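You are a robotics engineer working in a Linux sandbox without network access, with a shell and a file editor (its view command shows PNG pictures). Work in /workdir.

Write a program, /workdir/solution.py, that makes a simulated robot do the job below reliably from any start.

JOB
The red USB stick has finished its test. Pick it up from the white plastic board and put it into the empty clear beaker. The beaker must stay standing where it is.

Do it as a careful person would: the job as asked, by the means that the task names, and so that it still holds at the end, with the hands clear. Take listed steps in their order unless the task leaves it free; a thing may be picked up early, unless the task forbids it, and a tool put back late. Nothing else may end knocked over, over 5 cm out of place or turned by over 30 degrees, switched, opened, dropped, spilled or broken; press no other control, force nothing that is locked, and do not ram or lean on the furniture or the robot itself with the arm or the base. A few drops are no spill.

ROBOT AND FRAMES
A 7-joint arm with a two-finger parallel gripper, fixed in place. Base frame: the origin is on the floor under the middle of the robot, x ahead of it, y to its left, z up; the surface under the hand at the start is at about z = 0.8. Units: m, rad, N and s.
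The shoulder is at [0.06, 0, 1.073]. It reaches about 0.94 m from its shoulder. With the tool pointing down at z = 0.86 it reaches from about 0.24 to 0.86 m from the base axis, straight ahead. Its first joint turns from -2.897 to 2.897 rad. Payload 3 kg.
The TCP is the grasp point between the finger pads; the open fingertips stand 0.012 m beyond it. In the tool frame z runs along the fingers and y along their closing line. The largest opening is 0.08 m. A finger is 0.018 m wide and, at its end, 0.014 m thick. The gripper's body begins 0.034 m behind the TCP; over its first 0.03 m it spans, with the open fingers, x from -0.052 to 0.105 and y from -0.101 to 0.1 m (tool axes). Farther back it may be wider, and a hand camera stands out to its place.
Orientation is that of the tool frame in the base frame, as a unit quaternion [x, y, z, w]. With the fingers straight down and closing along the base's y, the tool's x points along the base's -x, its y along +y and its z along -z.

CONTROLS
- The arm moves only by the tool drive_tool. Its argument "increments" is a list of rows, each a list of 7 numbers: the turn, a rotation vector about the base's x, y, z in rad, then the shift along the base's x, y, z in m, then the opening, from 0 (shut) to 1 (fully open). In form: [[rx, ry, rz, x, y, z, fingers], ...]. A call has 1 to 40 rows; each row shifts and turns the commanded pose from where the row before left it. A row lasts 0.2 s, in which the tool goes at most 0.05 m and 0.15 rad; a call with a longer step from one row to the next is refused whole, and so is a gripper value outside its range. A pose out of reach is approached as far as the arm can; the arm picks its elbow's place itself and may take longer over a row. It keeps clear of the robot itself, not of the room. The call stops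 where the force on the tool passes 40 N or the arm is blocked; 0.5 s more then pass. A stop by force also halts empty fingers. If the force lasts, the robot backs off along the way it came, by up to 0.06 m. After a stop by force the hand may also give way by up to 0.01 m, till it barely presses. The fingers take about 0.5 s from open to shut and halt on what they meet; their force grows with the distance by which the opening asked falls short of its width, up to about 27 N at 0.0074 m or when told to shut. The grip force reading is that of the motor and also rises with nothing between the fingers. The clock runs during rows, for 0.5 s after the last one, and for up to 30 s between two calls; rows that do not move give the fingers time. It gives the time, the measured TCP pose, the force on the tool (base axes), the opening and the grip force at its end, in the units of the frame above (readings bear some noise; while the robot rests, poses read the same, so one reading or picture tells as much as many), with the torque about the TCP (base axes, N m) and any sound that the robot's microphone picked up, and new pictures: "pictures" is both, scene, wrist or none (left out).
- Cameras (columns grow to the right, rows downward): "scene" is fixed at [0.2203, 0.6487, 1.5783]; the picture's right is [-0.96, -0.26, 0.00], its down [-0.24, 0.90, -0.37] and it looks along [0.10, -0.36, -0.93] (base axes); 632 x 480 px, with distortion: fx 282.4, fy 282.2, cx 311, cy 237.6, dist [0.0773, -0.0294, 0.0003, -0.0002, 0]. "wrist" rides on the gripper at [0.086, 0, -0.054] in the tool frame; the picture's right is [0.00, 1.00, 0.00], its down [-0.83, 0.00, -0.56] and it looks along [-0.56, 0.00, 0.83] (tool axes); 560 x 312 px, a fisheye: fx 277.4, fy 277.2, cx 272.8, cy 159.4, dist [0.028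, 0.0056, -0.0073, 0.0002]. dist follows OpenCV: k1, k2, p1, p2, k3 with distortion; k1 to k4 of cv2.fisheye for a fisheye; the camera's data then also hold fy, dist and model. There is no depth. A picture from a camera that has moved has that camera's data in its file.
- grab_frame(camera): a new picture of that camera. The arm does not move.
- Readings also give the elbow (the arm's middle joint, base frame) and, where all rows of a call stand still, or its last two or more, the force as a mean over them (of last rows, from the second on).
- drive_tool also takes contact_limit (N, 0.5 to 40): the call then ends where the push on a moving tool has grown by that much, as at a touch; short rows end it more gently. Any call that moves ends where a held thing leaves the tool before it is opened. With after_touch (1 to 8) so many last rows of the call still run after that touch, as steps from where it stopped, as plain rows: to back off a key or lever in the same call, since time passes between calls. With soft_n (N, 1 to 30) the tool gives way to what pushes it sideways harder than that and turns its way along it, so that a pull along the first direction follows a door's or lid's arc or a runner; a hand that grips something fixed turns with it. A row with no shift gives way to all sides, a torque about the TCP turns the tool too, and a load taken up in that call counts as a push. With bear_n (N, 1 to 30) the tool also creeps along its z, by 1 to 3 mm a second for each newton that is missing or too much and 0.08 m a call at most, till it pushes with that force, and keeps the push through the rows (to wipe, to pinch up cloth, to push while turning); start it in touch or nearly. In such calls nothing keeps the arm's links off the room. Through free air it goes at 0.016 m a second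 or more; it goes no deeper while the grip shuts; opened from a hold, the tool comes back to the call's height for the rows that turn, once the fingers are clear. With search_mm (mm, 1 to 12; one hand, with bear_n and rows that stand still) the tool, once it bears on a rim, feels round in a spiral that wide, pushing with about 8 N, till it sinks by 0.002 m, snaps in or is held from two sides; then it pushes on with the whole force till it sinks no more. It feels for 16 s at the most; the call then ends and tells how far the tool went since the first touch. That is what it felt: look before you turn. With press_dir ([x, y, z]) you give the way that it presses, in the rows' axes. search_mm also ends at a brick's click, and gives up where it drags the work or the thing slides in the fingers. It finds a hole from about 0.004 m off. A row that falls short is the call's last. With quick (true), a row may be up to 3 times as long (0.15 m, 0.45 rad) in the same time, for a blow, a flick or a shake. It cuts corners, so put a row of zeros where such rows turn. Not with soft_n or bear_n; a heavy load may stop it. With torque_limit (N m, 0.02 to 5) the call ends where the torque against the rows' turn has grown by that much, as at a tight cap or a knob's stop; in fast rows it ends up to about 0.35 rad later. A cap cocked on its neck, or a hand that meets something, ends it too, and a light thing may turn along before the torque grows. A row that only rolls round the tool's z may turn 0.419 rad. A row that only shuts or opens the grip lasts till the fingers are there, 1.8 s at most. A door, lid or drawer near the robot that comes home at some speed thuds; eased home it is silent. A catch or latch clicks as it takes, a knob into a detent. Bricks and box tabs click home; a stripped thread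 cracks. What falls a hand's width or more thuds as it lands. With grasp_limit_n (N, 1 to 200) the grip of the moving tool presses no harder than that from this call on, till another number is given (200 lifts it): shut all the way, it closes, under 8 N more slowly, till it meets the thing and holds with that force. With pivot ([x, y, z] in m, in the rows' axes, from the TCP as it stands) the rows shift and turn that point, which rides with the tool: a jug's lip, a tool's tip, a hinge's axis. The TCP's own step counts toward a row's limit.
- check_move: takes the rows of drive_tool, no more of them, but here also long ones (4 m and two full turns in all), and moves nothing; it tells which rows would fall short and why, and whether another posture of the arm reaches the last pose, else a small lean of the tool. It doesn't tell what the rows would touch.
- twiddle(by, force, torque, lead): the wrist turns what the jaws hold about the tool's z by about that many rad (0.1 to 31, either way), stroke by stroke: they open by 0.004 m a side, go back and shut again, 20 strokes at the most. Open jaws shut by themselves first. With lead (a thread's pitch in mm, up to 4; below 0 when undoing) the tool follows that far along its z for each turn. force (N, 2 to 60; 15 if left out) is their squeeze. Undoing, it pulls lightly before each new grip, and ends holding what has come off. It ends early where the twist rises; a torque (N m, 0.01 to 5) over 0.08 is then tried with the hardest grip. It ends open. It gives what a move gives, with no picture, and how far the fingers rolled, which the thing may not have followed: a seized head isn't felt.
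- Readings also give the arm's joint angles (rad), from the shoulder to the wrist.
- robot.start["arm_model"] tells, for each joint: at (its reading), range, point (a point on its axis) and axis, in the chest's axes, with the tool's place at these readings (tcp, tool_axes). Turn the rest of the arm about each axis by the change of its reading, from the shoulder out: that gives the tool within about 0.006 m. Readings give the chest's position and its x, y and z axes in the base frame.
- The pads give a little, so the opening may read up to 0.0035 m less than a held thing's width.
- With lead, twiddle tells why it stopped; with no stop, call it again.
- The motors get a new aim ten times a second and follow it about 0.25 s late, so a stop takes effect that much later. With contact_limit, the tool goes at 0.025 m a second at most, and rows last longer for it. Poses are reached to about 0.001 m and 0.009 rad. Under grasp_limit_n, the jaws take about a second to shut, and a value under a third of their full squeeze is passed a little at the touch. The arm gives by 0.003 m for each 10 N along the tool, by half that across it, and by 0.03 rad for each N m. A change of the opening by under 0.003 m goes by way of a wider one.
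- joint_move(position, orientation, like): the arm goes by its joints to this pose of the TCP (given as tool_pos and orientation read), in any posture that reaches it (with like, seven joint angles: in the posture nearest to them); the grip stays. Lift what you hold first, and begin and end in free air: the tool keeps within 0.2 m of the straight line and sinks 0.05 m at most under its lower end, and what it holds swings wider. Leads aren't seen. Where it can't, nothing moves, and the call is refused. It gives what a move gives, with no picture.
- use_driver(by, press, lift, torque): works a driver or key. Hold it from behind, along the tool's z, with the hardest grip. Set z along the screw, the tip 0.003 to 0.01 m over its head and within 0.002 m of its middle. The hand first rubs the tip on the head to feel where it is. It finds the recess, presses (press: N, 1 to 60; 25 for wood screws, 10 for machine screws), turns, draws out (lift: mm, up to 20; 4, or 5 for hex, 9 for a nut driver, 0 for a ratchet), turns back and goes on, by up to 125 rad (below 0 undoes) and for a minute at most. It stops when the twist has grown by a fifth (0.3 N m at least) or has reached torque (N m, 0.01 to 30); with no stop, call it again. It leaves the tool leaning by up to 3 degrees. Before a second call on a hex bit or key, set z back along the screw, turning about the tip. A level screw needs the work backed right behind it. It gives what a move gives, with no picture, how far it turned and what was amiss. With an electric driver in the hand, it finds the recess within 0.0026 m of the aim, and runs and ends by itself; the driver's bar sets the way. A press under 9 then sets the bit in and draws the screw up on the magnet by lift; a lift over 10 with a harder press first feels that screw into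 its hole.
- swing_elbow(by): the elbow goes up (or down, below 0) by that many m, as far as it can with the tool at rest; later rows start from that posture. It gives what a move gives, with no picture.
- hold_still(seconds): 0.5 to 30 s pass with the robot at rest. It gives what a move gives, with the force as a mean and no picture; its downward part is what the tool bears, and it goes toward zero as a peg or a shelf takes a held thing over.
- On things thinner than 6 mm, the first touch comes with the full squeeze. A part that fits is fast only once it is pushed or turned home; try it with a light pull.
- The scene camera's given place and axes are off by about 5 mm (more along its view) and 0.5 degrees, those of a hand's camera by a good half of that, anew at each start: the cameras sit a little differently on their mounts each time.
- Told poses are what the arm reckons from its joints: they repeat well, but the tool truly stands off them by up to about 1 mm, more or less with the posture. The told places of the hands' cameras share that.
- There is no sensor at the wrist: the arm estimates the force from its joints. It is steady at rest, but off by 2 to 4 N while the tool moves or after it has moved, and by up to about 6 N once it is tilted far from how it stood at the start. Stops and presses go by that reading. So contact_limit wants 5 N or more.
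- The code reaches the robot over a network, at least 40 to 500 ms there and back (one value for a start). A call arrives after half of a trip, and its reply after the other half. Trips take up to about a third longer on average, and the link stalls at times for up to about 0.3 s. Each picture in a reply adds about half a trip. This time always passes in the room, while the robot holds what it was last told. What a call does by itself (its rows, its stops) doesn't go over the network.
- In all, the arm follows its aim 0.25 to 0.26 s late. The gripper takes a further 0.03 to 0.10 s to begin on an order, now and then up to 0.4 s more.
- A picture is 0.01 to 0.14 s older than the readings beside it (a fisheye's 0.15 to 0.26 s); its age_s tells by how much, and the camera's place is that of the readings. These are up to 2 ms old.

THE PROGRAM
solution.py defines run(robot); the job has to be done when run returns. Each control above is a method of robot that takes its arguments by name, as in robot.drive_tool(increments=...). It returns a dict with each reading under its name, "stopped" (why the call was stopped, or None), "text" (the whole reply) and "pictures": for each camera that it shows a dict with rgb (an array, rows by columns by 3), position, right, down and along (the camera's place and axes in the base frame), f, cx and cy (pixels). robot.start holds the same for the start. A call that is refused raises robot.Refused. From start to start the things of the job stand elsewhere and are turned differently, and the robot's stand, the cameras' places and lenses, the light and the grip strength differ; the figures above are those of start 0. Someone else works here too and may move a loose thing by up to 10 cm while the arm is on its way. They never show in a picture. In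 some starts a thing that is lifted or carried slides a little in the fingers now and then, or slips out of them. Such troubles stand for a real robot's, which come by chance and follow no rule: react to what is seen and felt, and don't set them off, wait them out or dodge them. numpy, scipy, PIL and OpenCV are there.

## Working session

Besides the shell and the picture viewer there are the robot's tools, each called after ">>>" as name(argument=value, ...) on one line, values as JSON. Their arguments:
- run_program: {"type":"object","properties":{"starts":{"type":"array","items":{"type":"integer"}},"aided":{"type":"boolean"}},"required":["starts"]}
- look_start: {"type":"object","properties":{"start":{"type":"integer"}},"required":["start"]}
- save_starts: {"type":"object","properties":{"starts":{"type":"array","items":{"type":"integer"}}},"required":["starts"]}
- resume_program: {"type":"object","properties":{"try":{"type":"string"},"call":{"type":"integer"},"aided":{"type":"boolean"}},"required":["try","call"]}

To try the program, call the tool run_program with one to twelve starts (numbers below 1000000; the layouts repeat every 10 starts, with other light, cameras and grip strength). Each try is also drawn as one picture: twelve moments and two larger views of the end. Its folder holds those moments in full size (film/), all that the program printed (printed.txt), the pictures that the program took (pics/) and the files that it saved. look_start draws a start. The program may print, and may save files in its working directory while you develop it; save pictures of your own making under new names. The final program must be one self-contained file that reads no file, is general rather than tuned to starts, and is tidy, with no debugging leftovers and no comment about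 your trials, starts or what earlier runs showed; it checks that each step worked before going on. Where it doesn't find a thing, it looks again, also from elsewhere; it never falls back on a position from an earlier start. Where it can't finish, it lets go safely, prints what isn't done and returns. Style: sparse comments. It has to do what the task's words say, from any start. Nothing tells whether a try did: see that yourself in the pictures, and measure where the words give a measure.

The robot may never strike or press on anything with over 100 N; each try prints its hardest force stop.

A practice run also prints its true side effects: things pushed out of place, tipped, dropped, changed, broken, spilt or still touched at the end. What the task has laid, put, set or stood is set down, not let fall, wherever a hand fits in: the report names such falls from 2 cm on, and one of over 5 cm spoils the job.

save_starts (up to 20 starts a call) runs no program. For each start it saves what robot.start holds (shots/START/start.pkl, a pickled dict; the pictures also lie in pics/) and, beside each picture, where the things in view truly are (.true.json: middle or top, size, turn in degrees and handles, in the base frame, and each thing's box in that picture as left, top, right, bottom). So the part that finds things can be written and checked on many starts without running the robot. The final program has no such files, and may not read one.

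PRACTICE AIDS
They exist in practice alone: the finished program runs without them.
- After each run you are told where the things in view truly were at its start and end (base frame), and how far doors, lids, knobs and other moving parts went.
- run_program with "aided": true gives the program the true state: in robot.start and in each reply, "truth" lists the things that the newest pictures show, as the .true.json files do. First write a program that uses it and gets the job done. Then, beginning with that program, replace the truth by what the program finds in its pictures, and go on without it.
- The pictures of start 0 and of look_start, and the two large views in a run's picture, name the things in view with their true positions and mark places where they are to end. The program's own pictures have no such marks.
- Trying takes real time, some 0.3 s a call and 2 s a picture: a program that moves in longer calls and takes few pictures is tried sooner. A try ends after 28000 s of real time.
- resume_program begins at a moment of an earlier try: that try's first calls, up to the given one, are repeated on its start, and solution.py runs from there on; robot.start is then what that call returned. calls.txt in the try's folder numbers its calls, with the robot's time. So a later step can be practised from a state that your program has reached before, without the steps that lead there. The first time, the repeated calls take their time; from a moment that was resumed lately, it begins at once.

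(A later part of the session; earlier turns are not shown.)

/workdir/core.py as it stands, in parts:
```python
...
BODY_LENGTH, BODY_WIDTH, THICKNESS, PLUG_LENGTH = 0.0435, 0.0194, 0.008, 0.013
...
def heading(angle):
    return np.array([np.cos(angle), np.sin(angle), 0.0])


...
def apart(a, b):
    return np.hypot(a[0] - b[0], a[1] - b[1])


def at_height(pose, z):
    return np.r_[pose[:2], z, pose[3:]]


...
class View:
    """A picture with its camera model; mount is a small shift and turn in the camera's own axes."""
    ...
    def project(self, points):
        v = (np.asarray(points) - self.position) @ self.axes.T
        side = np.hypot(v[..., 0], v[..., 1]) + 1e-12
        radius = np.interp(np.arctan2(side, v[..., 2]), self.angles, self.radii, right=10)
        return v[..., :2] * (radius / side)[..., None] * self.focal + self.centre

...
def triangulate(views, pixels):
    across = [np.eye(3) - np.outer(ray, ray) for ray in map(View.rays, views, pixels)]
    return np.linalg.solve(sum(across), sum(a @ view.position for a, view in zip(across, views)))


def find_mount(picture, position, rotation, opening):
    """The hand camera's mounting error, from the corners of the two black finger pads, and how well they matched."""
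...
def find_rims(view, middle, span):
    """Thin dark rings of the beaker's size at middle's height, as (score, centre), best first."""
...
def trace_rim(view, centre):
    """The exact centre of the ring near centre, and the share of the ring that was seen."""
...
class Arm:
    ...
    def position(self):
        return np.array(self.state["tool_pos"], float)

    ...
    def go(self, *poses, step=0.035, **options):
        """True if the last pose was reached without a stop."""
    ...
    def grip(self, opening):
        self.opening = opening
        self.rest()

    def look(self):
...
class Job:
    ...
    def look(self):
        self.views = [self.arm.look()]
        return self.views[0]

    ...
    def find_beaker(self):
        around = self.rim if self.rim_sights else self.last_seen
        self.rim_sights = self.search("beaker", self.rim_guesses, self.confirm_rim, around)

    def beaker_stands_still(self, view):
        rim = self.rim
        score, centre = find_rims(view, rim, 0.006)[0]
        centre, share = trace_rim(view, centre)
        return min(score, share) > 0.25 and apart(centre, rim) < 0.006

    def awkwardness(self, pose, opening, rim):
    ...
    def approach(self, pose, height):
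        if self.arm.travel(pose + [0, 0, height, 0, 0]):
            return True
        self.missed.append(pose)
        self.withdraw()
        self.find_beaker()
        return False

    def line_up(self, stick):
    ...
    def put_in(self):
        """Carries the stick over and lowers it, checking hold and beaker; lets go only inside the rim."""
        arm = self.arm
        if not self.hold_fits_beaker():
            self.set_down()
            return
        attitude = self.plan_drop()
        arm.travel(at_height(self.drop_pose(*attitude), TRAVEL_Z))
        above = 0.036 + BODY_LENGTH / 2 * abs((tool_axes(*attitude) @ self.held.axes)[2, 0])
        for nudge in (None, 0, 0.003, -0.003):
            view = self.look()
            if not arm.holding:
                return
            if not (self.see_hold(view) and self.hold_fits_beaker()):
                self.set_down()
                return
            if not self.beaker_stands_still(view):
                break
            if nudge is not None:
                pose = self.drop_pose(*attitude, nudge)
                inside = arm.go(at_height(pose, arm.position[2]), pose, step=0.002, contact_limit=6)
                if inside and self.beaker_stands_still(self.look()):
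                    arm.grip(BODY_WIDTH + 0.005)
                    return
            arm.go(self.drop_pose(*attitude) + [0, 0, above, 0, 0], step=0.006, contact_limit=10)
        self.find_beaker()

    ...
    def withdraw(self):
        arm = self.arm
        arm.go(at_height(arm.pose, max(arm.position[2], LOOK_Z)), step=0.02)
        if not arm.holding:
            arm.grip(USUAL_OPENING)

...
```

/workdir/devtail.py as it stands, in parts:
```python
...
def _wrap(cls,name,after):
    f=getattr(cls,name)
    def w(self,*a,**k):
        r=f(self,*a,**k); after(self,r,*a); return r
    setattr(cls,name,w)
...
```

View /workdir/m_105.png

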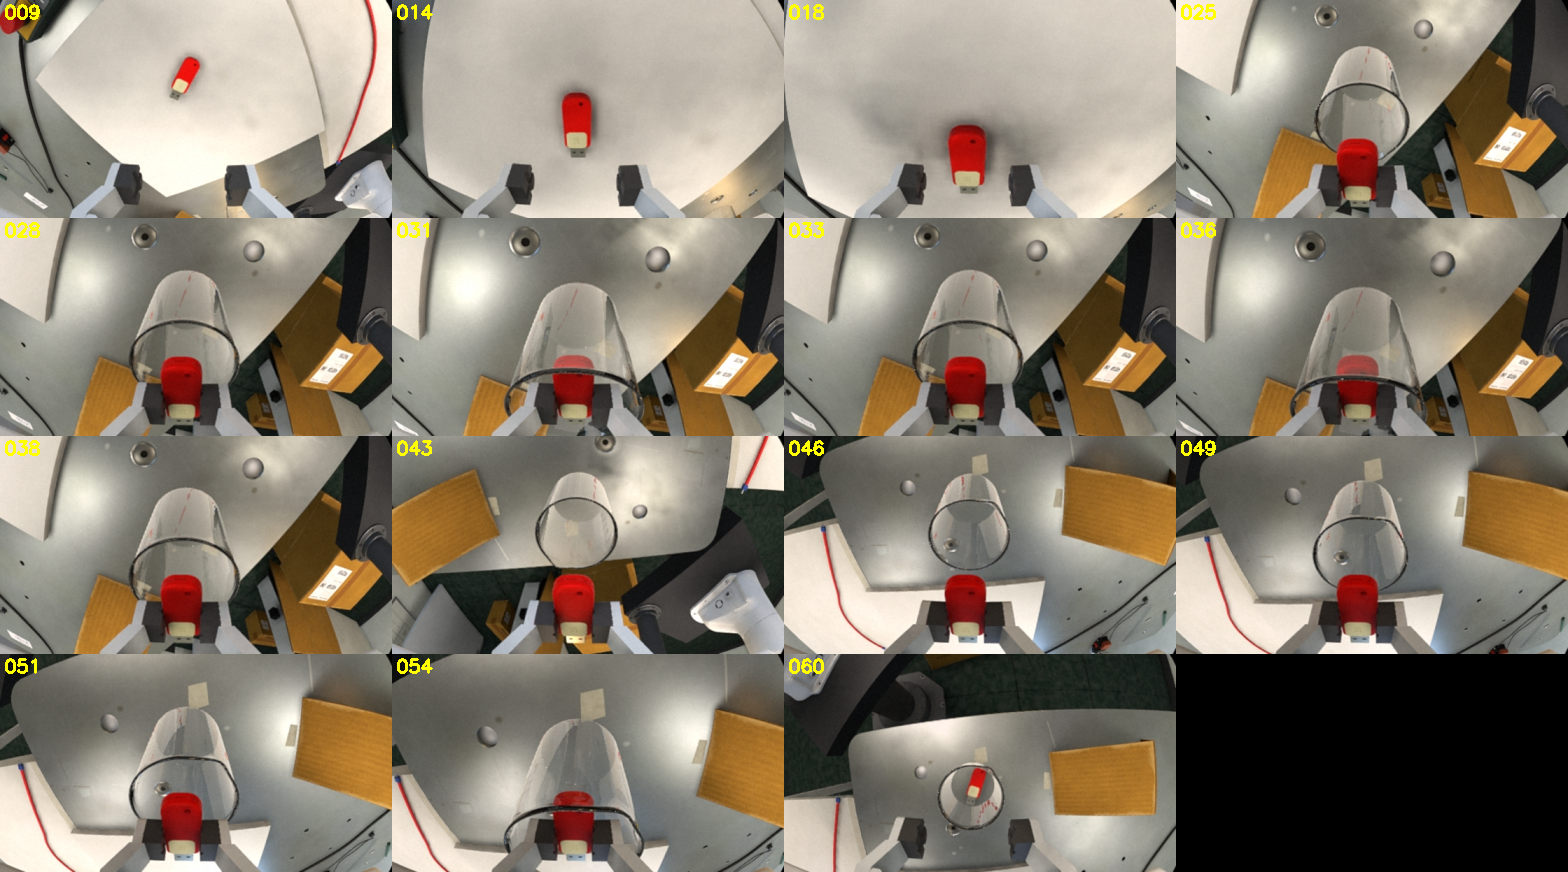

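View /workdir/m_106.png

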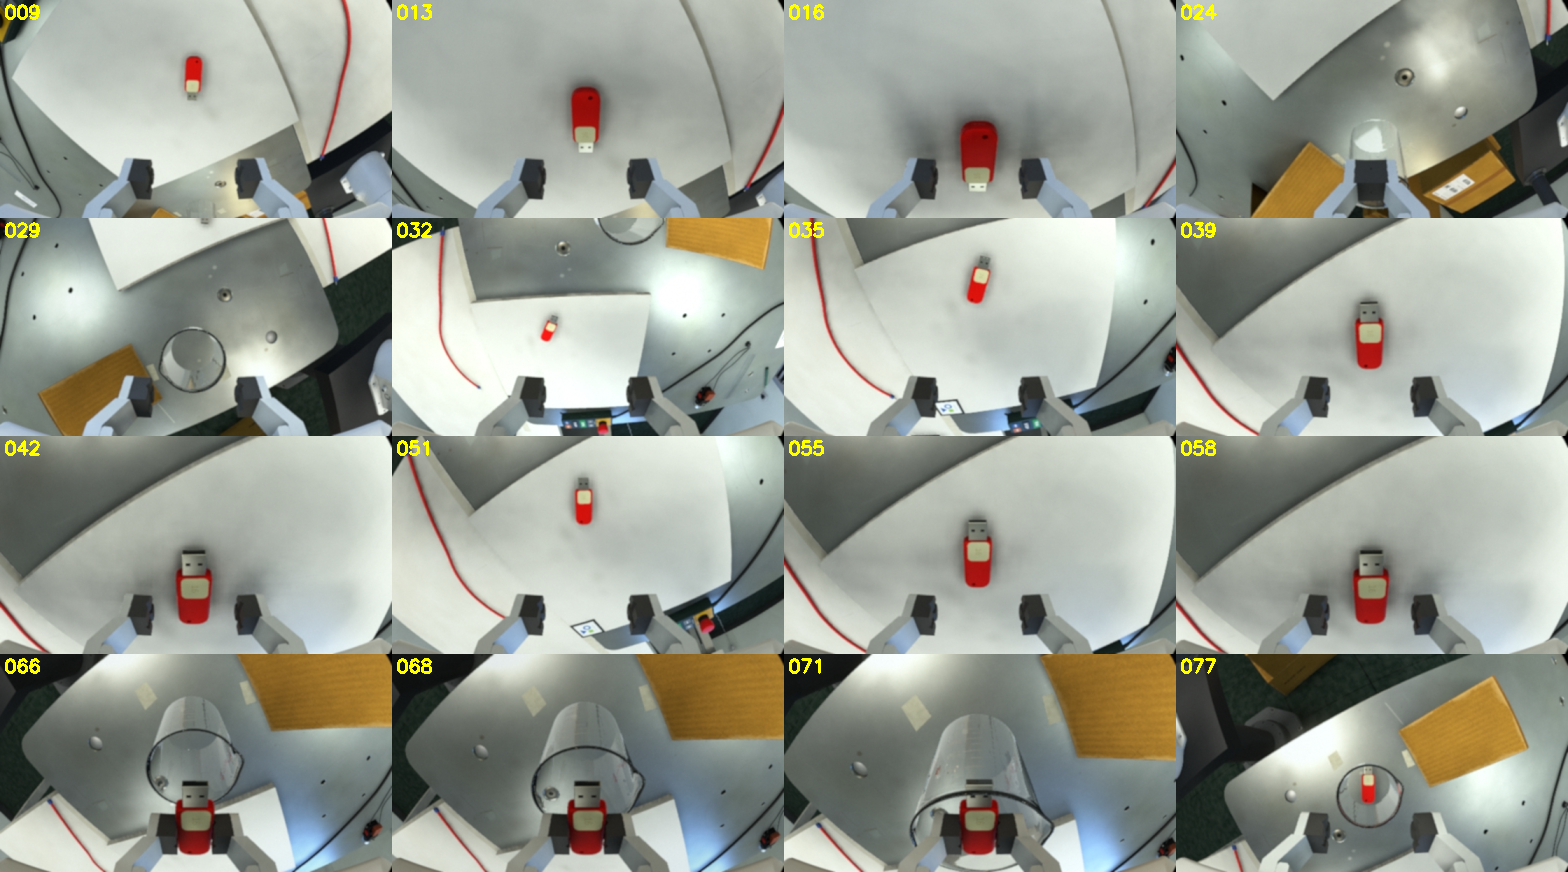

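```bash
cd /workdir && cat runs/014_start105/pics/031_wrist.json | head -40; cat lib.py | head -40; cat devtail.py
```

```text
{"position": [0.0762, 0.4816, 0.9445], "right": [-0.257, -0.9664, 0.0042], "down": [-0.7994, 0.215, 0.561], "along": [-0.543, 0.1409, -0.8279], "f": 277.4, "cx": 272.8, "cy": 159.4, "fy": 277.2, "dist": [0.028, 0.0056, -0.0073, 0.0002], "model": "fisheye", "age_s": 0.166}import numpy as np, pickle
from scipy.spatial.transform import Rotation as Rot

def frame(yaw, tilt=0.0):
    d=np.array([np.cos(yaw),np.sin(yaw),0]); up=np.array([0,0,1.])
    z=np.sin(tilt)*d-np.cos(tilt)*up; x=np.cos(tilt)*d+np.sin(tilt)*up
    return np.column_stack([x,np.cross(z,x),z])

class Arm:
    def __init__(s,robot):
        s.r=robot; s.last=robot.start; s.grip=1.0; s.log=[]
    @property
    def p(s): return np.array(s.last['tool_pos'],float)
    @property
    def R(s): return Rot.from_quat(s.last['orientation']).as_matrix()
    def rows(s,p,R,step=0.04,turn=0.13):
        dp=np.asarray(p)-s.p; w=Rot.from_matrix(R@s.R.T).as_rotvec()
        n=max(1,int(np.ceil(max(np.linalg.norm(dp)/step,np.linalg.norm(w)/turn))))
        return [[*(w/n),*(dp/n),s.grip]]*n
    def drive(s,rows,**k):
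        rows=[[float(x) for x in r] for r in rows]
        for i in range(0,len(rows),40):
            s.last=s.r.drive_tool(increments=rows[i:i+40],**k)
            if s.last['stopped']: print('stopped',s.last['stopped']); break
        return s.last
    def move(s,p,R=None,step=0.04,**k):
        return s.drive(s.rows(p,s.R if R is None else R,step),**k)
    def fingers(s,w,**k):
        s.grip=w/0.08
        return s.drive([[0,0,0,0,0,0,s.grip]],**k)
    def look(s,cam='wrist'):
        r=s.r.grab_frame(camera=cam)
        s.log.append({k:v for k,v in r.items()})
        return r
    def save(s,name='log.pkl'): pickle.dump(s.log,open(name,'wb'))
def thing(r,name):
    t=r['truth']
    if isinstance(t,dict):
        t=sum([(v['things'] if isinstance(v,dict) else v) for v in t.values() if isinstance(v,(dict,list))],[])
    for x in t:


# ---- dev diagnostics ----
import pickle, sys
sys.path.insert(0,'/workdir')
from lib import thing as _thing
_LOG=[]; _T={}
def _mm(v): return np.round(np.asarray(v)*1000,1).tolist()
class _Proxy:
    def __init__(s,r): s.r=r; s.start=r.start; s.Refused=r.Refused; s.note(r.start)
    def note(s,x):
        if x.get('truth'):
            for n in('usb stick','lab beaker'):
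                t=_thing(x,n)
                if t: _T[n]=t
    def __getattr__(s,n):
        f=getattr(s.r,n)
        def g(**k):
            x=f(**k); s.note(x)
            st=[]; fr=sys._getframe(1)
            while fr:
                st.append(fr.f_code.co_name); fr=fr.f_back
            st=[a for a in st if a not in('w','g','run','_run','<module>','do')][:5]
            _LOG.append({**x,'call':n,'stack':st,'opts':{a:b for a,b in k.items() if a!='increments'}})
            if x.get('stopped') and 'touch' not in st: print(' STOP',len(_LOG),st[:3],x['stopped'][:45],np.round(x['tool_pos'],3).tolist(),x['contact_force'])
            return x
        return g
def _wrap(cls,name,after):
    f=getattr(cls,name)
    def w(self,*a,**k):
        r=f(self,*a,**k); after(self,r,*a); return r
    setattr(cls,name,w)
def _rim():
    b=_T['lab beaker']; return np.r_[(np.array(b['centre'])+0.002*heading(np.radians(b['yaw'])))[:2],0.895]
def _a(self,r,*a):
    if r and _T.get('usb stick'):
        t=_T['usb stick']; e=r.middle-t['centre']
        if np.abs(e).max()>0.005 or abs(wrap(r.yaw-np.radians(t['yaw'])))>0.1: print(' see z%.3f'%self.arm.position[2],_mm(e),round(np.degrees(wrap(r.yaw-np.radians(t['yaw'])))))
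    if not r: print(' see none',len(_LOG),[round(q,3) for q,_ in lying_sticks(self.views[0])])
_wrap(Job,'stick_in_view',_a)
_P=[None]
def _b(self,r,st):
    p,o=r; txt='plan r%.2f turn %.1f skew %.2f tilt %.2f shift %.0f gap %.2f'%(apart(p,SHOULDER),p[3]-azimuth(p),wrap(2*(p[3]-st.yaw))/2,p[4],1000*(p[:3]-st.middle)@st.axes[:,0],min(9,clearance(p,o,self.rim)))
    if _P[0] is None or apart(_P[0],p)>0.012 or abs(_P[0]-p)[3:].max()>0.1: print(txt)
    _P[0]=p
_wrap(Job,'plan_grasp',_b)
def _c(self,r,*a):
    print('pick',r,'t',self.arm.state['t'],'w',self.arm.state['grip_width'],'z %.4f'%[x for x in _LOG if 'touch' in x['stack']][-1]['tool_pos'][2] if r else '','match %.2f'%self.arm.mount_match,'rimerr',_mm(self.rim-_rim()) if 'lab beaker' in _T else '')
_wrap(Job,'pick',_c)
def _d(self,r,*a):
    A=self.arm
    if r and A.position[2]>0.945: return
    pass; txt=' hold z%.3f %s mid %s pitch %.0f'%(A.position[2],r,_mm(self.held.middle),np.degrees(np.arcsin(self.held.axes[2,0])))
    if 'usb stick' in _T:
        t=_T['usb stick']; txt+=' true %s %s off %s'%(_mm((t['centre']-A.position)@A.rotation),t['tilt'],_mm((t['centre']-_rim())@tool_axes(A.pose[3],0))[:2])
    print(txt)
_wrap(Job,'see_hold',_d)
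_wrap(Job,'beaker_stands_still',lambda s,r,v: r or print(' beaker moved?',len(_LOG),trace_rim(v,find_rims(v,s.rim,0.006)[0][1])))
_wrap(Job,'confirm_rim',lambda s,r,g: r or print(' rim not confirmed',len(_LOG),g.round(3)))
_wrap(Job,'set_down',lambda s,r: print(' set down'))
_wrap(Job,'stick_is_in_beaker',lambda s,r: print('in beaker',r,'t',s.arm.state['t']))
_run=run
def run(robot):
    try: _run(_Proxy(robot))
    finally: pickle.dump(_LOG,open('log.pkl','wb'))
```

```bash
cd /workdir && cat > t20.py <<'EOF'
import sys, glob, json, os, cv2, numpy as np
from core import *
def load(f):
    p=json.load(open(f[:-4]+'.json')); p={k:(np.array(v) if isinstance(v,list) else v) for k,v in p.items()}
    p['rgb']=cv2.imread(f)[...,::-1].copy(); return p
def poses(run):
    fs=sorted(glob.glob(run+'/pics/*_wrist.png')); P=[load(f) for f in fs]
    return fs,P
if __name__=='__main__':
    run=sys.argv[1]; fs,P=poses(run)
    # tool frame from the nominal mount; start pose is straight down
    place=np.array([0.086,0,-0.054]); A=np.array([[0,1,0],[-0.83,0,-0.56],[-0.56,0,0.83]]); A/=np.linalg.norm(A,axis=1)[:,None]
    best=(0.0,np.zeros(6))
    for f,p in list(zip(fs,P))[1:6]:
        R=np.array([p[k] for k in('right','down','along')]).T@A
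        m,sc=find_mount(p,p['position']-R@place,R,0.048)
        if sc>best[0]: best=(sc,m)
    print('mount',best)
    m=best[1]
    g=np.r_[float(sys.argv[2]),float(sys.argv[3]),0.894]
    vs=[View(p,m) for p in P[1:3]]
    px=[v.project(trace_rim(v,find_rims(v,g,0.03)[0][1])[0]) for v in vs]
    rim=triangulate(vs,px); print('rim',rim)
    for f,p in list(zip(fs,P))[6:]:
        v=View(p,m); sc,c=find_rims(v,rim,0.006)[0]; c2,sh=trace_rim(v,c)
        print(os.path.basename(f),'camz %.3f score %.2f share %.2f off %.1f'%(v.position[2],sc,sh,1000*apart(c2,rim)), np.round(1000*(c2-rim),1))
EOF
python3 t20.py runs/014_start105 -0.009 0.504; python3 t20.py runs/014_start106 0.363 0.456;  python3 t20.py runs/014_start100 0.047 0.4965
```

```text
mount (0.9448236227035522, array([ 0.00419644,  0.00037317, -0.00181543,  0.00015186, -0.00091757,
        0.00123337]))
rim [-0.00789509  0.50389432  0.89496727]
025_wrist.png camz 1.007 score 0.79 share 0.82 off 0.2 [0.  0.2 0. ]
028_wrist.png camz 0.982 score 0.44 share 0.55 off 0.3 [0.1 0.3 0. ]
031_wrist.png camz 0.946 score 0.22 share 0.32 off 3.5 [-2.9 -2.1  0. ]
033_wrist.png camz 0.981 score 0.41 share 0.55 off 0.2 [0.2 0.1 0. ]
036_wrist.png camz 0.946 score 0.18 share 0.31 off 1.9 [-1.9 -0.1  0. ]
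038_wrist.png camz 0.982 score 0.38 share 0.53 off 0.6 [ 0.6 -0.1  0. ]
043_wrist.png camz 1.036 score 0.65 share 0.71 off 0.5 [0.3 0.4 0. ]
046_wrist.png camz 1.036 score 0.89 share 0.93 off 0.6 [0.5 0.3 0. ]
049_wrist.png camz 1.006 score 0.79 share 0.78 off 0.4 [0.4 0.1 0. ]
051_wrist.png camz 0.983 score 0.58 share 0.62 off 0.4 [-0.2 -0.4  0. ]
054_wrist.png camz 0.945 score 0.48 share 0.49 off 0.3 [-0.1 -0.3  0. ]
060_wrist.png camz 1.094 score 0.83 share 0.88 off 1.4 [ 0.7 -1.3  0. ]
mount (0.935454785823822, array([-0.00173452,  0.00298589, -0.00390976,  0.00092389,  0.00049386,
       -0.0001343 ]))
rim [0.36277379 0.45519066 0.89653988]
024_wrist.png camz 1.011 score -0.13 share 0.08 off 7.7 [-6.   4.8  0. ]
029_wrist.png camz 1.097 score 0.96 share 0.93 off 0.4 [0.1 0.4 0. ]
032_wrist.png camz 1.108 score 0.43 share 0.40 off 1.0 [-0. -1.  0.]
035_wrist.png camz 1.029 score 0.00 share 0.00 off 8.5 [-6. -6.  0.]
039_wrist.png camz 0.930 score 0.00 share 0.00 off 8.5 [-6. -6.  0.]
042_wrist.png camz 0.894 score 0.00 share 0.00 off 8.5 [-6. -6.  0.]
051_wrist.png camz 1.030 score 0.00 share 0.00 off 8.5 [-6. -6.  0.]
055_wrist.png camz 0.928 score 0.00 share 0.00 off 8.5 [-6. -6.  0.]
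058_wrist.png camz 0.895 score 0.00 share 0.00 off 8.5 [-6. -6.  0.]
066_wrist.png camz 1.010 score 0.81 share 0.77 off 0.6 [-0.6  0.3  0. ]
068_wrist.png camz 0.986 score 0.57 share 0.64 off 1.8 [-1.4  1.   0. ]
071_wrist.png camz 0.950 score 0.42 share 0.58 off 2.6 [-2.1  1.5  0. ]
077_wrist.png camz 1.097 score 0.97 share 0.95 off 0.9 [0.9 0.1 0. ]
mount (0.9297561049461365, array([ 0.0008972 , -0.00064928, -0.00086645, -0.00014819, -0.00079762,
       -0.00173678]))
rim [0.04738085 0.49584888 0.89407642]
026_wrist.png camz 1.005 score 0.74 share 0.78 off 0.9 [-0.5  0.8  0. ]
028_wrist.png camz 0.979 score 0.52 share 0.64 off 1.0 [-0.6  0.8  0. ]
031_wrist.png camz 0.943 score 0.47 share 0.52 off 2.7 [-1.1  2.4  0. ]
037_wrist.png camz 1.093 score 0.94 share 0.87 off 0.9 [-0.1  0.9  0. ]
```

```bash
cd /workdir && ls runs | tr '\n' ' ' && cat > t21.py <<'EOF'
import pickle
from t20 import *
place=np.array([0.086,0,-0.054]); A=np.array([[0,1,0],[-0.83,0,-0.56],[-0.56,0,0.83]]); A/=np.linalg.norm(A,axis=1)[:,None]
out=[]
for run in sorted(glob.glob('runs/0*')):
    if int(run[5:8])<7: continue
    fs,P=poses(run)
    if len(P)<8: continue
    def tool(p):
        R=np.array([p[k] for k in('right','down','along')]).T@A
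        return p['position']-R@place,R
    best=(0.88,np.zeros(6))
    for p in P[1:7]:
        m,sc=find_mount(p,*tool(p),0.048)
        if sc>best[0]: best=(sc,m)
    m=best[1]
    last=tool(P[-1])[0]
    v=View(P[-1],m); sc,g=find_rims(v,np.r_[last[:2],0.894],0.03)[0]
    if sc<0.5: print('skip',run); continue
    g=trace_rim(v,g)[0]
    sights=[]
    for p in P[1:]:
        t,R=tool(p)
        if abs(t[2]-0.98)<0.003 and apart(t,g)<0.05:
            v=View(p,m); sc,c=find_rims(v,g,0.02)[0]
            if sc>0.5: sights.append((v,v.project(trace_rim(v,c)[0])))
    if len(sights)<2: print('skip2',run); continue
    rim=triangulate(*zip(*sights[:2]))
    for f,p in zip(fs,P):
        t,R=tool(p)
        if apart(t,rim)<0.02 and t[2]<0.96: out.append((f,p,m,rim,t[2]))
pickle.dump(out,open('close.pkl','wb')); print(len(out), sum(o[4]<0.9 for o in out))
EOF
python3 t21.py
```

```text
002_start7 004_start20 004_start21 004_start23 004_start26 004_start28 004_start29 005_start22 005_start25 005_start27 005_start33 005_start36 005_start38 005_start39 005_start42 007_start42 007_start44 007_start47 007_start52 008_start11 008_start42 008_start48 008_start58 009_start60 009_start61 009_start62 009_start63 010_start20 010_start61 010_start64 010_start65 010_start66 010_start67 010_start68 010_start69 011_start63 012_start70 012_start72 012_start73 012_start75 012_start79 013_start42 013_start48 013_start76 013_start9 014_start100 014_start101 014_start102 014_start103 014_start104 014_start105 014_start106 014_start107 014_start108 014_start109 skip runs/007_start47
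skip runs/007_start52
100 19
```

```bash
cd /workdir && cat > t22.py <<'EOF'
import pickle
from t20 import *
D=pickle.load(open('close.pkl','rb'))
rng=np.random.default_rng(0)
def ev(v,rim):
    sc,c=find_rims(v,rim,0.006)[0]; c,sh=trace_rim(v,c); return sc,sh,apart(c,rim)
for name,sel in(('inside',lambda z:z<0.9),('above',lambda z:z>=0.9)):
    pos=[];neg=[]
    for f,p,m,rim,z in D:
        if not sel(z): continue
        v=View(p,m); e=ev(v,rim); pos.append(e)
        if name=='inside' or min(e[:2])<0.35: print(f,'z %.3f'%z,np.round(e,3))
        for _ in range(40 if name=='inside' else 10):
            d=rng.uniform(0.012,0.1); neg.append((*ev(v,rim+d*heading(rng.uniform(0,6.3))),d))
    pos=np.array(pos);neg=np.array(neg)
    ok=neg[:,2]<0.006
    print(name,'pos min',pos.min(0).round(3),'max',pos.max(0).round(4),'| neg n',len(neg),'near',ok.sum(),'max score/share',neg[ok].max(0)[:2].round(2))
    print(neg[ok][np.argsort(-(neg[ok][:,0]+neg[ok][:,1]))[:8]].round(3))
EOF
python3 t22.py
```

```text
runs/009_start60/pics/041_wrist.png z 0.890 [0.514 0.508 0.003]
runs/009_start62/pics/066_wrist.png z 0.890 [0.378 0.467 0.002]
runs/009_start63/pics/038_wrist.png z 0.892 [0.428 0.475 0.002]
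runs/013_start42/pics/044_wrist.png z 0.889 [0.394 0.45  0.   ]
runs/013_start48/pics/049_wrist.png z 0.891 [0.374 0.458 0.003]
runs/013_start76/pics/066_wrist.png z 0.889 [0.45  0.475 0.001]
runs/013_start9/pics/042_wrist.png z 0.890 [0.49  0.45  0.002]
runs/014_start100/pics/031_wrist.png z 0.889 [0.475 0.517 0.003]
runs/014_start101/pics/031_wrist.png z 0.890 [0.357 0.408 0.001]
runs/014_start102/pics/029_wrist.png z 0.890 [0.437 0.492 0.001]
runs/014_start103/pics/031_wrist.png z 0.892 [0.482 0.483 0.001]
runs/014_start104/pics/031_wrist.png z 0.890 [0.405 0.417 0.003]
runs/014_start105/pics/031_wrist.png z 0.891 [0.224 0.333 0.   ]
runs/014_start105/pics/036_wrist.png z 0.890 [0.188 0.308 0.004]
runs/014_start105/pics/054_wrist.png z 0.890 [0.481 0.492 0.   ]
runs/014_start106/pics/071_wrist.png z 0.892 [0.424 0.583 0.003]
runs/014_start107/pics/037_wrist.png z 0.890 [0.45  0.508 0.002]
runs/014_start108/pics/036_wrist.png z 0.891 [0.445 0.45  0.001]
runs/014_start109/pics/031_wrist.png z 0.891 [0.431 0.433 0.002]
inside pos min [0.188 0.308 0.   ] max [0.5142 0.5833 0.0038] | neg n 760 near 257 max score/share [0.35 0.28]
[[0.352 0.283 0.004 0.071]
 [0.234 0.258 0.004 0.061]
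 [0.184 0.283 0.004 0.067]
 [0.224 0.2   0.005 0.017]
 [0.198 0.217 0.005 0.067]
 [0.139 0.275 0.004 0.061]
 [0.165 0.242 0.004 0.052]
 [0.152 0.25  0.005 0.072]]
above pos min [0.378 0.508 0.   ] max [0.8696 0.8417 0.0022] | neg n 810 near 271 max score/share [0.24 0.29]
[[0.241 0.208 0.005 0.018]
 [0.149 0.292 0.003 0.012]
 [0.235 0.192 0.003 0.019]
 [0.2   0.225 0.002 0.071]
 [0.17  0.25  0.004 0.068]
 [0.166 0.208 0.003 0.066]
 [0.18  0.192 0.004 0.022]
 [0.175 0.192 0.003 0.062]]
```

```bash
cd /workdir && cp core.py core_v2.py && python3 - <<'EOF'
s = open('core.py').read()
def rep(a, b):
    global s
    assert s.count(a) == 1, (s.count(a), a)
    s = s.replace(a, b)
rep('''    def beaker_stands_still(self, view):
''', '''    def beaker_stands_still(self, view, least_share=0.25):
''')
rep('''        return min(score, share) > 0.25 and apart(centre, rim) < 0.006
''', '''        return min(score, share) > least_share and apart(centre, rim) < 0.007
''')
rep('''                inside = arm.go(at_height(pose, arm.position[2]), pose, step=0.002, contact_limit=6)
                if inside and self.beaker_stands_still(self.look()):
                    arm.grip(BODY_WIDTH + 0.005)
                    return
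''', '''                if arm.go(at_height(pose, arm.position[2]), pose, step=0.002, contact_limit=6):
                    # From here the hand hides half of the rim.
                    if not self.beaker_stands_still(self.look(), least_share=0.13):
                        break
                    arm.grip(BODY_WIDTH + 0.005)
                    return
''')
rep('''        self.find_beaker()

    def set_down''', '''        self.withdraw()
        self.find_beaker()

    def set_down''')
s = s.replace("apart(centre, rim) < 0.007", "apart(centre, rim) < 0.006")
open('core.py', 'w').write(s)
EOF
diff core_v2.py core.py; python3 - <<'EOF'
import sys; sys.path.insert(0,'/workdir')
import os; os.chdir('/workdir')
import pickle
from t20 import *
D=[d for d in pickle.load(open('close.pkl','rb')) if d[4]<0.9]
rng=np.random.default_rng(1)
def ok(v,rim):
    sc,c=find_rims(v,rim,0.006)[0]; c,sh=trace_rim(v,c); return min(sc,sh)>0.13 and apart(c,rim)<0.006
P=[ok(View(p,m),rim) for f,p,m,rim,z in D]
N=[ok(View(p,m),rim+rng.uniform(0.03,0.1)*heading(rng.uniform(0,6.3))) for f,p,m,rim,z in D for _ in range(40)]
print('there accepted',sum(P),'/',len(P),' not-there accepted',sum(N),'/',len(N))
EOF
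cp core.py solution.py
```

```text
531c531
<     def beaker_stands_still(self, view):
---
>     def beaker_stands_still(self, view, least_share=0.25):
535c535
<         return min(score, share) > 0.25 and apart(centre, rim) < 0.006
---
>         return min(score, share) > least_share and apart(centre, rim) < 0.006
656,657c656,659
<                 inside = arm.go(at_height(pose, arm.position[2]), pose, step=0.002, contact_limit=6)
<                 if inside and self.beaker_stands_still(self.look()):
---
>                 if arm.go(at_height(pose, arm.position[2]), pose, step=0.002, contact_limit=6):
>                     # From here the hand hides half of the rim.
>                     if not self.beaker_stands_still(self.look(), least_share=0.13):
>                         break
660a663
>         self.withdraw()
there accepted 19 / 19  not-there accepted 12 / 760
```

```bash
cd /workdir && cat > force.py <<'EOF'

_bs=Job.beaker_stands_still; _n=[0]
def _forced(self,view,least_share=0.25):
    r=_bs(self,view,least_share)
    if least_share<0.2:
        _n[0]+=1; print(' inside look',r,'(forced False)' if _n[0]==1 else '')
        if _n[0]==1: return False
    return r
Job.beaker_stands_still=_forced
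EOF
python3 - <<'EOF'
d=open('/workdir/devtail.py').read().replace("_wrap(Job,'beaker_stands_still',lambda s,r,v:","_wrap(Job,'beaker_stands_still',lambda s,r,v,*a:")
open('/workdir/devtail.py','w').write(d)
EOF
cat core.py devtail.py force.py > solution.py
```

```text
(no output)
```

>>> run_program(starts=[105], aided=true)

```text
start 105: the program ran to its end; ended at 78 s after 44 calls; force stops 0; side effects: none; picture: runs/015_start105/film.png
truly, at the start (base frame, m): usb stick middle [0.288, 0.694, 0.817], turned -15.0 degrees; lab beaker middle [-0.011, 0.504, 0.847], turned 7.0 degrees; red test lead middle [0.361, 0.425, 0.803]; crimp pin middle [0.169, 0.332, 0.803], turned -157.0 degrees; camera target plate middle [0.445, 0.68, 0.813], turned 44.0 degrees
truly, at the end (base frame, m): usb stick middle [-0.01, 0.503, 0.808], turned 38.0 degrees; lab beaker middle [-0.011, 0.504, 0.847], turned 7.0 degrees; folded cardboard strip middle [-0.164, 0.672, 0.852], turned 48.0 degrees; crimp pin middle [0.169, 0.332, 0.803], turned -157.0 degrees; white plastic board middle [0.251, 0.682, 0.806], turned 45.0 degrees; red test lead middle [0.361, 0.425, 0.803]
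truly, parts that move: pendant reverse key slides from 0 (shut) to 2 (open) mm: -0 at the start, -0 to -0 on the way, -0 at the end; pendant minus key slides from 0 (shut) to 2 (open) mm: -0 at the start, -0 to -0 on the way, -0 at the end; pendant stop key slides from 0 (shut) to 2 (open) mm: -0 at the start, -0 to -0 on the way, -0 at the end; pendant run key slides from 0 (shut) to 2 (open) mm: -0 at the start, -0 to -0 on the way, -0 at the end; emergency stop button slides from 0 (shut) to 5 (open) mm: 0 at the start, 0 to 0 on the way, 0 at the end; pendant power key slides from 0 (shut) to 2 (open) mm: -0 at the start, -0 to -0 on the way, -0 at the end; pendant plus key slides from 0 (shut) to 2 (open) mm: -0 at the start, -0 to -0 on the way, -0 at the end
plan r0.73 turn 4.8 skew 0.00 tilt 0.00 shift 2 gap 0.21
pick True t 33.2 w 0.0185 z 0.8253 match 0.95 rimerr [-0.4, 0.1, -0.7]
 hold z0.926 True mid [-1.1, -0.1, 7.4] pitch 1 true [-1.9, 0.3, 8.1] 1 off [-1.9, 0.8]
 inside look True (forced False)
 hold z0.926 True mid [-1.0, -0.3, 7.8] pitch -0 true [-1.6, -0.3, 7.8] 0 off [-1.5, 0.4]
 inside look True 
in beaker True t 78.2
Done: the red USB stick lies in the beaker.
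```

```bash
cd /workdir && cp core.py solution.py && grep -n "open(\|pickle\|truth\|import " solution.py; grep -n "#" solution.py
```

```text
2:from itertools import product
3:from typing import NamedTuple
5:import cv2
6:import numpy as np
7:from scipy.optimize import least_squares
8:from scipy.spatial.transform import Rotation
18:TURN_RANGE = (1.3, 6.55)  # yaw less azimuth that the last joint allows
19:LAST_BEARING = 1.7  # farther round stands the pole
21:SURE = 0.06  # most doubt with which a red thing counts as the stick
260:        # An edge at half the local peak keeps the thin strips beside the label.
657:                    # From here the hand hides half of the rim.
```

>>> run_program(starts=[210,311,412,513,614,715,816,917,1018,1119])

```text
start 210: the program ran to its end; ended at 68 s after 29 calls; force stops 0; side effects: none; picture: runs/016_start210/film.png
truly, at the start (base frame, m): usb stick middle [0.316, 0.751, 0.817], turned 91.0 degrees; lab beaker middle [0.045, 0.496, 0.847], turned 15.0 degrees; folded cardboard strip middle [-0.164, 0.743, 0.852], turned 47.0 degrees
truly, at the end (base frame, m): usb stick middle [0.047, 0.497, 0.808], turned 90.0 degrees; lab beaker middle [0.046, 0.498, 0.847], turned 15.0 degrees; crimp pin middle [0.169, 0.403, 0.803], turned -157.0 degrees; folded cardboard strip middle [-0.164, 0.743, 0.852], turned 47.0 degrees; red test lead middle [0.361, 0.496, 0.803]; white plastic board middle [0.251, 0.753, 0.806], turned 45.0 degrees
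truly, parts that move: emergency stop button slides from 0 (shut) to 5 (open) mm: 0 at the start, 0 to 0 on the way, 0 at the end; pendant reverse key slides from 0 (shut) to 2 (open) mm: -0 at the start, -0 to -0 on the way, -0 at the end; pendant stop key slides from 0 (shut) to 2 (open) mm: -0 at the start, -0 to -0 on the way, -0 at the end; pendant minus key slides from 0 (shut) to 2 (open) mm: -0 at the start, -0 to -0 on the way, -0 at the end; pendant run key slides from 0 (shut) to 2 (open) mm: -0 at the start, -0 to -0 on the way, -0 at the end; pendant power key slides from 0 (shut) to 2 (open) mm: -0 at the start, -0 to -0 on the way, -0 at the end; pendant plus key slides from 0 (shut) to 2 (open) mm: -0 at the start, -0 to -0 on the way, -0 at the end
Done: the red USB stick lies in the beaker.

start 311: the program ran to its end; ended at 53 s after 29 calls; force stops 0; side effects: none; picture: runs/016_start311/film.png
truly, at the start (base frame, m): usb stick middle [0.289, 0.735, 0.817], turned 54.0 degrees; lab beaker middle [0.136, 0.419, 0.847], turned 149.0 degrees; folded cardboard strip middle [-0.129, 0.636, 0.852], turned 47.0 degrees
truly, at the end (base frame, m): usb stick middle [0.134, 0.419, 0.808], turned 54.0 degrees; lab beaker middle [0.136, 0.419, 0.847], turned 149.0 degrees; crimp pin middle [0.204, 0.297, 0.803], turned -157.0 degrees; red test lead middle [0.396, 0.39, 0.803]; white plastic board middle [0.287, 0.647, 0.806], turned 45.0 degrees; folded cardboard strip middle [-0.129, 0.636, 0.852], turned 47.0 degrees
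truly, parts that move: emergency stop button slides from 0 (shut) to 5 (open) mm: 0 at the start, 0 to 0 on the way, 0 at the end; pendant minus key slides from 0 (shut) to 2 (open) mm: -0 at the start, -0 to -0 on the way, -0 at the end; pendant run key slides from 0 (shut) to 2 (open) mm: -0 at the start, -0 to -0 on the way, -0 at the end; pendant reverse key slides from 0 (shut) to 2 (open) mm: -0 at the start, -0 to -0 on the way, -0 at the end; pendant stop key slides from 0 (shut) to 2 (open) mm: -0 at the start, -0 to -0 on the way, -0 at the end; pendant plus key slides from 0 (shut) to 2 (open) mm: -0 at the start, -0 to -0 on the way, -0 at the end; pendant power key slides from 0 (shut) to 2 (open) mm: -0 at the start, -0 to -0 on the way, -0 at the end; blue button slides from 0 (shut) to 4 (open) mm: -0 at the start, -0 to -0 on the way, -0 at the end
Done: the red USB stick lies in the beaker.

start 412: the program ran to its end; ended at 54 s after 28 calls; force stops 0; side effects: none; picture: runs/016_start412/film.png
truly, at the start (base frame, m): usb stick middle [0.233, 0.625, 0.817], turned -167.0 degrees; lab beaker middle [0.017, 0.519, 0.847], turned 53.0 degrees; crimp pin middle [0.204, 0.297, 0.803], turned -157.0 degrees; red test lead middle [0.396, 0.39, 0.803]; white plastic board middle [0.287, 0.647, 0.806], turned 45.0 degrees
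truly, at the end (base frame, m): usb stick middle [0.019, 0.52, 0.808], turned -167.0 degrees; lab beaker middle [0.017, 0.519, 0.847], turned 53.0 degrees; folded cardboard strip middle [-0.129, 0.636, 0.852], turned 47.0 degrees; crimp pin middle [0.204, 0.297, 0.803], turned -157.0 degrees; white plastic board middle [0.287, 0.647, 0.806], turned 45.0 degrees; red test lead middle [0.396, 0.39, 0.803]
Done: the red USB stick lies in the beaker.

start 513: the program ran to its end; ended at 57 s after 29 calls; force stops 0; side effects: none; picture: runs/016_start513/film.png
truly, at the start (base frame, m): usb stick middle [0.254, 0.52, 0.817], turned -73.0 degrees; lab beaker middle [0.109, 0.445, 0.847], turned 159.0 degrees; crimp pin middle [0.169, 0.332, 0.803], turned -157.0 degrees; red test lead middle [0.361, 0.425, 0.803]
truly, at the end (base frame, m): usb stick middle [0.107, 0.444, 0.808], turned -62.0 degrees; lab beaker middle [0.109, 0.445, 0.847], turned 159.0 degrees; crimp pin middle [0.169, 0.332, 0.803], turned -157.0 degrees; red test lead middle [0.361, 0.425, 0.803]; white plastic board middle [0.251, 0.682, 0.806], turned 45.0 degrees; folded cardboard strip middle [-0.164, 0.672, 0.852], turned 47.0 degrees
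truly, parts that move: emergency stop button slides from 0 (shut) to 5 (open) mm: 0 at the start, 0 to 0 on the way, 0 at the end; pendant reverse key slides from 0 (shut) to 2 (open) mm: -0 at the start, -0 to -0 on the way, -0 at the end; pendant stop key slides from 0 (shut) to 2 (open) mm: -0 at the start, -0 to -0 on the way, -0 at the end; pendant power key slides from 0 (shut) to 2 (open) mm: -0 at the start, -0 to -0 on the way, -0 at the end
Done: the red USB stick lies in the beaker.

start 614: the program ran to its end; ended at 54 s after 29 calls; force stops 0; side effects: none; picture: runs/016_start614/film.png
truly, at the start (base frame, m): usb stick middle [0.316, 0.675, 0.817], turned 60.0 degrees; lab beaker middle [0.131, 0.479, 0.847], turned 0.0 degrees
truly, at the end (base frame, m): usb stick middle [0.134, 0.477, 0.808], turned 60.0 degrees; lab beaker middle [0.133, 0.478, 0.847], turned -1.0 degrees; white plastic board middle [0.252, 0.682, 0.806], turned 45.0 degrees; red test lead middle [0.361, 0.425, 0.803]; folded cardboard strip middle [-0.164, 0.672, 0.852], turned 47.0 degrees; camera target plate middle [0.445, 0.68, 0.813], turned 44.0 degrees; crimp pin middle [0.497, 0.572, 0.803], turned 76.0 degrees
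truly, parts that move: pendant reverse key slides from 0 (shut) to 2 (open) mm: -0 at the start, -0 to -0 on the way, -0 at the end; pendant stop key slides from 0 (shut) to 2 (open) mm: -0 at the start, -0 to -0 on the way, -0 at the end; pendant minus key slides from 0 (shut) to 2 (open) mm: -0 at the start, -0 to -0 on the way, -0 at the end; pendant run key slides from 0 (shut) to 2 (open) mm: -0 at the start, -0 to -0 on the way, -0 at the end; pendant power key slides from 0 (shut) to 2 (open) mm: -0 at the start, -0 to -0 on the way, -0 at the end; emergency stop button slides from 0 (shut) to 5 (open) mm: 0 at the start, 0 to 0 on the way, 0 at the end; pendant plus key slides from 0 (shut) to 2 (open) mm: -0 at the start, -0 to -0 on the way, -0 at the end
Done: the red USB stick lies in the beaker.

start 715: the program ran to its end; ended at 60 s after 29 calls; force stops 0; side effects: none; picture: runs/016_start715/film.png
truly, at the start (base frame, m): usb stick middle [0.289, 0.694, 0.817], turned -15.0 degrees; lab beaker middle [-0.011, 0.504, 0.847], turned 7.0 degrees; folded cardboard strip middle [-0.164, 0.672, 0.852], turned 47.0 degrees
truly, at the end (base frame, m): usb stick middle [-0.009, 0.505, 0.808], turned -15.0 degrees; lab beaker middle [-0.01, 0.505, 0.847], turned 7.0 degrees; folded cardboard strip middle [-0.164, 0.672, 0.852], turned 47.0 degrees; crimp pin middle [0.169, 0.332, 0.803], turned -157.0 degrees; white plastic board middle [0.252, 0.682, 0.806], turned 45.0 degrees; red test lead middle [0.361, 0.425, 0.803]
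truly, parts that move: pendant reverse key slides from 0 (shut) to 2 (open) mm: -0 at the start, -0 to -0 on the way, -0 at the end; pendant minus key slides from 0 (shut) to 2 (open) mm: -0 at the start, -0 to -0 on the way, -0 at the end; pendant stop key slides from 0 (shut) to 2 (open) mm: -0 at the start, -0 to -0 on the way, -0 at the end; pendant run key slides from 0 (shut) to 2 (open) mm: -0 at the start, -0 to -0 on the way, -0 at the end; emergency stop button slides from 0 (shut) to 5 (open) mm: 0 at the start, 0 to 0 on the way, 0 at the end; pendant power key slides from 0 (shut) to 2 (open) mm: -0 at the start, -0 to -0 on the way, -0 at the end; pendant plus key slides from 0 (shut) to 2 (open) mm: -0 at the start, -0 to -0 on the way, -0 at the end
Done: the red USB stick lies in the beaker.

start 816: the program ran to its end; ended at 59 s after 28 calls; force stops 0; side effects: none; picture: runs/016_start816/film.png
truly, at the start (base frame, m): usb stick middle [0.644, 0.287, 0.817], turned -37.0 degrees; lab beaker middle [0.363, 0.458, 0.847], turned -101.0 degrees; crimp pin middle [0.354, 0.165, 0.803], turned 158.0 degrees; red test lead middle [0.556, 0.095, 0.803]
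truly, at the end (base frame, m): usb stick middle [0.364, 0.457, 0.808], turned -36.0 degrees; lab beaker middle [0.364, 0.458, 0.847], turned -101.0 degrees; folded cardboard strip middle [0.359, 0.641, 0.852], turned 3.0 degrees; crimp pin middle [0.354, 0.165, 0.803], turned 158.0 degrees; white plastic board middle [0.66, 0.354, 0.806], turned 0.0 degrees
truly, parts that move: pendant reverse key slides from 0 (shut) to 2 (open) mm: -0 at the start, -0 to -0 on the way, -0 at the end; pendant stop key slides from 0 (shut) to 2 (open) mm: -0 at the start, -0 to -0 on the way, -0 at the end; pendant minus key slides from 0 (shut) to 2 (open) mm: -0 at the start, -0 to -0 on the way, -0 at the end; pendant run key slides from 0 (shut) to 2 (open) mm: -0 at the start, -0 to -0 on the way, -0 at the end; pendant power key slides from 0 (shut) to 2 (open) mm: -0 at the start, -0 to -0 on the way, -0 at the end; emergency stop button slides from 0 (shut) to 5 (open) mm: 0 at the start, 0 to 0 on the way, 0 at the end; pendant plus key slides from 0 (shut) to 2 (open) mm: -0 at the start, -0 to -0 on the way, -0 at the end
Done: the red USB stick lies in the beaker.

start 917: the program ran to its end; ended at 78 s after 41 calls; force stops 0; side effects: none; picture: runs/016_start917/film.png
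truly, at the start (base frame, m): usb stick middle [0.226, 0.671, 0.817], turned -155.0 degrees; lab beaker middle [-0.01, 0.502, 0.847], turned 1.0 degrees; folded cardboard strip middle [-0.235, 0.672, 0.852], turned 47.0 degrees
truly, at the end (base frame, m): usb stick middle [-0.008, 0.502, 0.808], turned -155.0 degrees; lab beaker middle [-0.01, 0.502, 0.847], turned 1.0 degrees; crimp pin middle [0.098, 0.332, 0.803], turned -157.0 degrees; folded cardboard strip middle [-0.235, 0.672, 0.852], turned 47.0 degrees; white plastic board middle [0.181, 0.682, 0.806], turned 45.0 degrees; red test lead middle [0.29, 0.425, 0.803]
truly, parts that move: pendant reverse key slides from 0 (shut) to 2 (open) mm: -0 at the start, -0 to -0 on the way, -0 at the end; pendant stop key slides from 0 (shut) to 2 (open) mm: -0 at the start, -0 to -0 on the way, -0 at the end; pendant minus key slides from 0 (shut) to 2 (open) mm: -0 at the start, -0 to -0 on the way, -0 at the end; pendant run key slides from 0 (shut) to 2 (open) mm: -0 at the start, -0 to -0 on the way, -0 at the end; pendant power key slides from 0 (shut) to 2 (open) mm: -0 at the start, -0 to -0 on the way, -0 at the end; emergency stop button slides from 0 (shut) to 5 (open) mm: 0 at the start, 0 to 0 on the way, 0 at the end; pendant plus key slides from 0 (shut) to 2 (open) mm: -0 at the start, -0 to -0 on the way, -0 at the end
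Done: the red USB stick lies in the beaker.

start 1018: the program ran to its end; ended at 88 s after 40 calls; force stops 0; side effects: none; picture: runs/016_start1018/film.png
truly, at the start (base frame, m): usb stick middle [0.237, 0.636, 0.817], turned -46.0 degrees; lab beaker middle [-0.003, 0.664, 0.847], turned 139.0 degrees; crimp pin middle [0.169, 0.403, 0.803], turned -157.0 degrees
truly, at the end (base frame, m): usb stick middle [-0.005, 0.664, 0.808], turned -47.0 degrees; lab beaker middle [-0.003, 0.663, 0.847], turned 140.0 degrees; folded cardboard strip middle [-0.164, 0.743, 0.852], turned 47.0 degrees; white plastic board middle [0.252, 0.753, 0.806], turned 45.0 degrees; crimp pin middle [0.169, 0.403, 0.803], turned -157.0 degrees; red test lead middle [0.361, 0.496, 0.803]
truly, parts that move: pendant reverse key slides from 0 (shut) to 2 (open) mm: -0 at the start, -0 to -0 on the way, -0 at the end; pendant stop key slides from 0 (shut) to 2 (open) mm: -0 at the start, -0 to -0 on the way, -0 at the end; pendant minus key slides from 0 (shut) to 2 (open) mm: -0 at the start, -0 to -0 on the way, -0 at the end; pendant run key slides from 0 (shut) to 2 (open) mm: -0 at the start, -0 to -0 on the way, -0 at the end; pendant power key slides from 0 (shut) to 2 (open) mm: -0 at the start, -0 to -0 on the way, -0 at the end; emergency stop button slides from 0 (shut) to 5 (open) mm: 0 at the start, 0 to 0 on the way, 0 at the end; pendant plus key slides from 0 (shut) to 2 (open) mm: -0 at the start, -0 to -0 on the way, -0 at the end
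Done: the red USB stick lies in the beaker.

start 1119: the program ran to its end; ended at 54 s after 29 calls; force stops 0; side effects: none; picture: runs/016_start1119/film.png
truly, at the start (base frame, m): usb stick middle [0.662, 0.266, 0.817], turned -101.0 degrees; lab beaker middle [0.389, 0.416, 0.847], turned 31.0 degrees; crimp pin middle [0.354, 0.115, 0.803], turned 158.0 degrees; folded cardboard strip middle [0.359, 0.591, 0.852], turned 3.0 degrees; white plastic board middle [0.66, 0.305, 0.806], turned 0.0 degrees
truly, at the end (base frame, m): usb stick middle [0.391, 0.416, 0.808], turned -102.0 degrees; lab beaker middle [0.39, 0.416, 0.847], turned 30.0 degrees; folded cardboard strip middle [0.359, 0.591, 0.852], turned 3.0 degrees; white plastic board middle [0.66, 0.305, 0.806], turned 0.0 degrees; crimp pin middle [0.354, 0.115, 0.803], turned 158.0 degrees
truly, parts that move: pendant stop key slides from 0 (shut) to 2 (open) mm: -0 at the start, -0 to -0 on the way, -0 at the end; pendant run key slides from 0 (shut) to 2 (open) mm: -0 at the start, -0 to -0 on the way, -0 at the end; emergency stop button slides from 0 (shut) to 5 (open) mm: 0 at the start, 0 to 0 on the way, 0 at the end; pendant reverse key slides from 0 (shut) to 2 (open) mm: -0 at the start, -0 to -0 on the way, -0 at the end; pendant minus key slides from 0 (shut) to 2 (open) mm: -0 at the start, -0 to -0 on the way, -0 at the end; pendant power key slides from 0 (shut) to 2 (open) mm: -0 at the start, -0 to -0 on the way, -0 at the end; pendant plus key slides from 0 (shut) to 2 (open) mm: -0 at the start, -0 to -0 on the way, -0 at the end
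Done: the red USB stick lies in the beaker.
```

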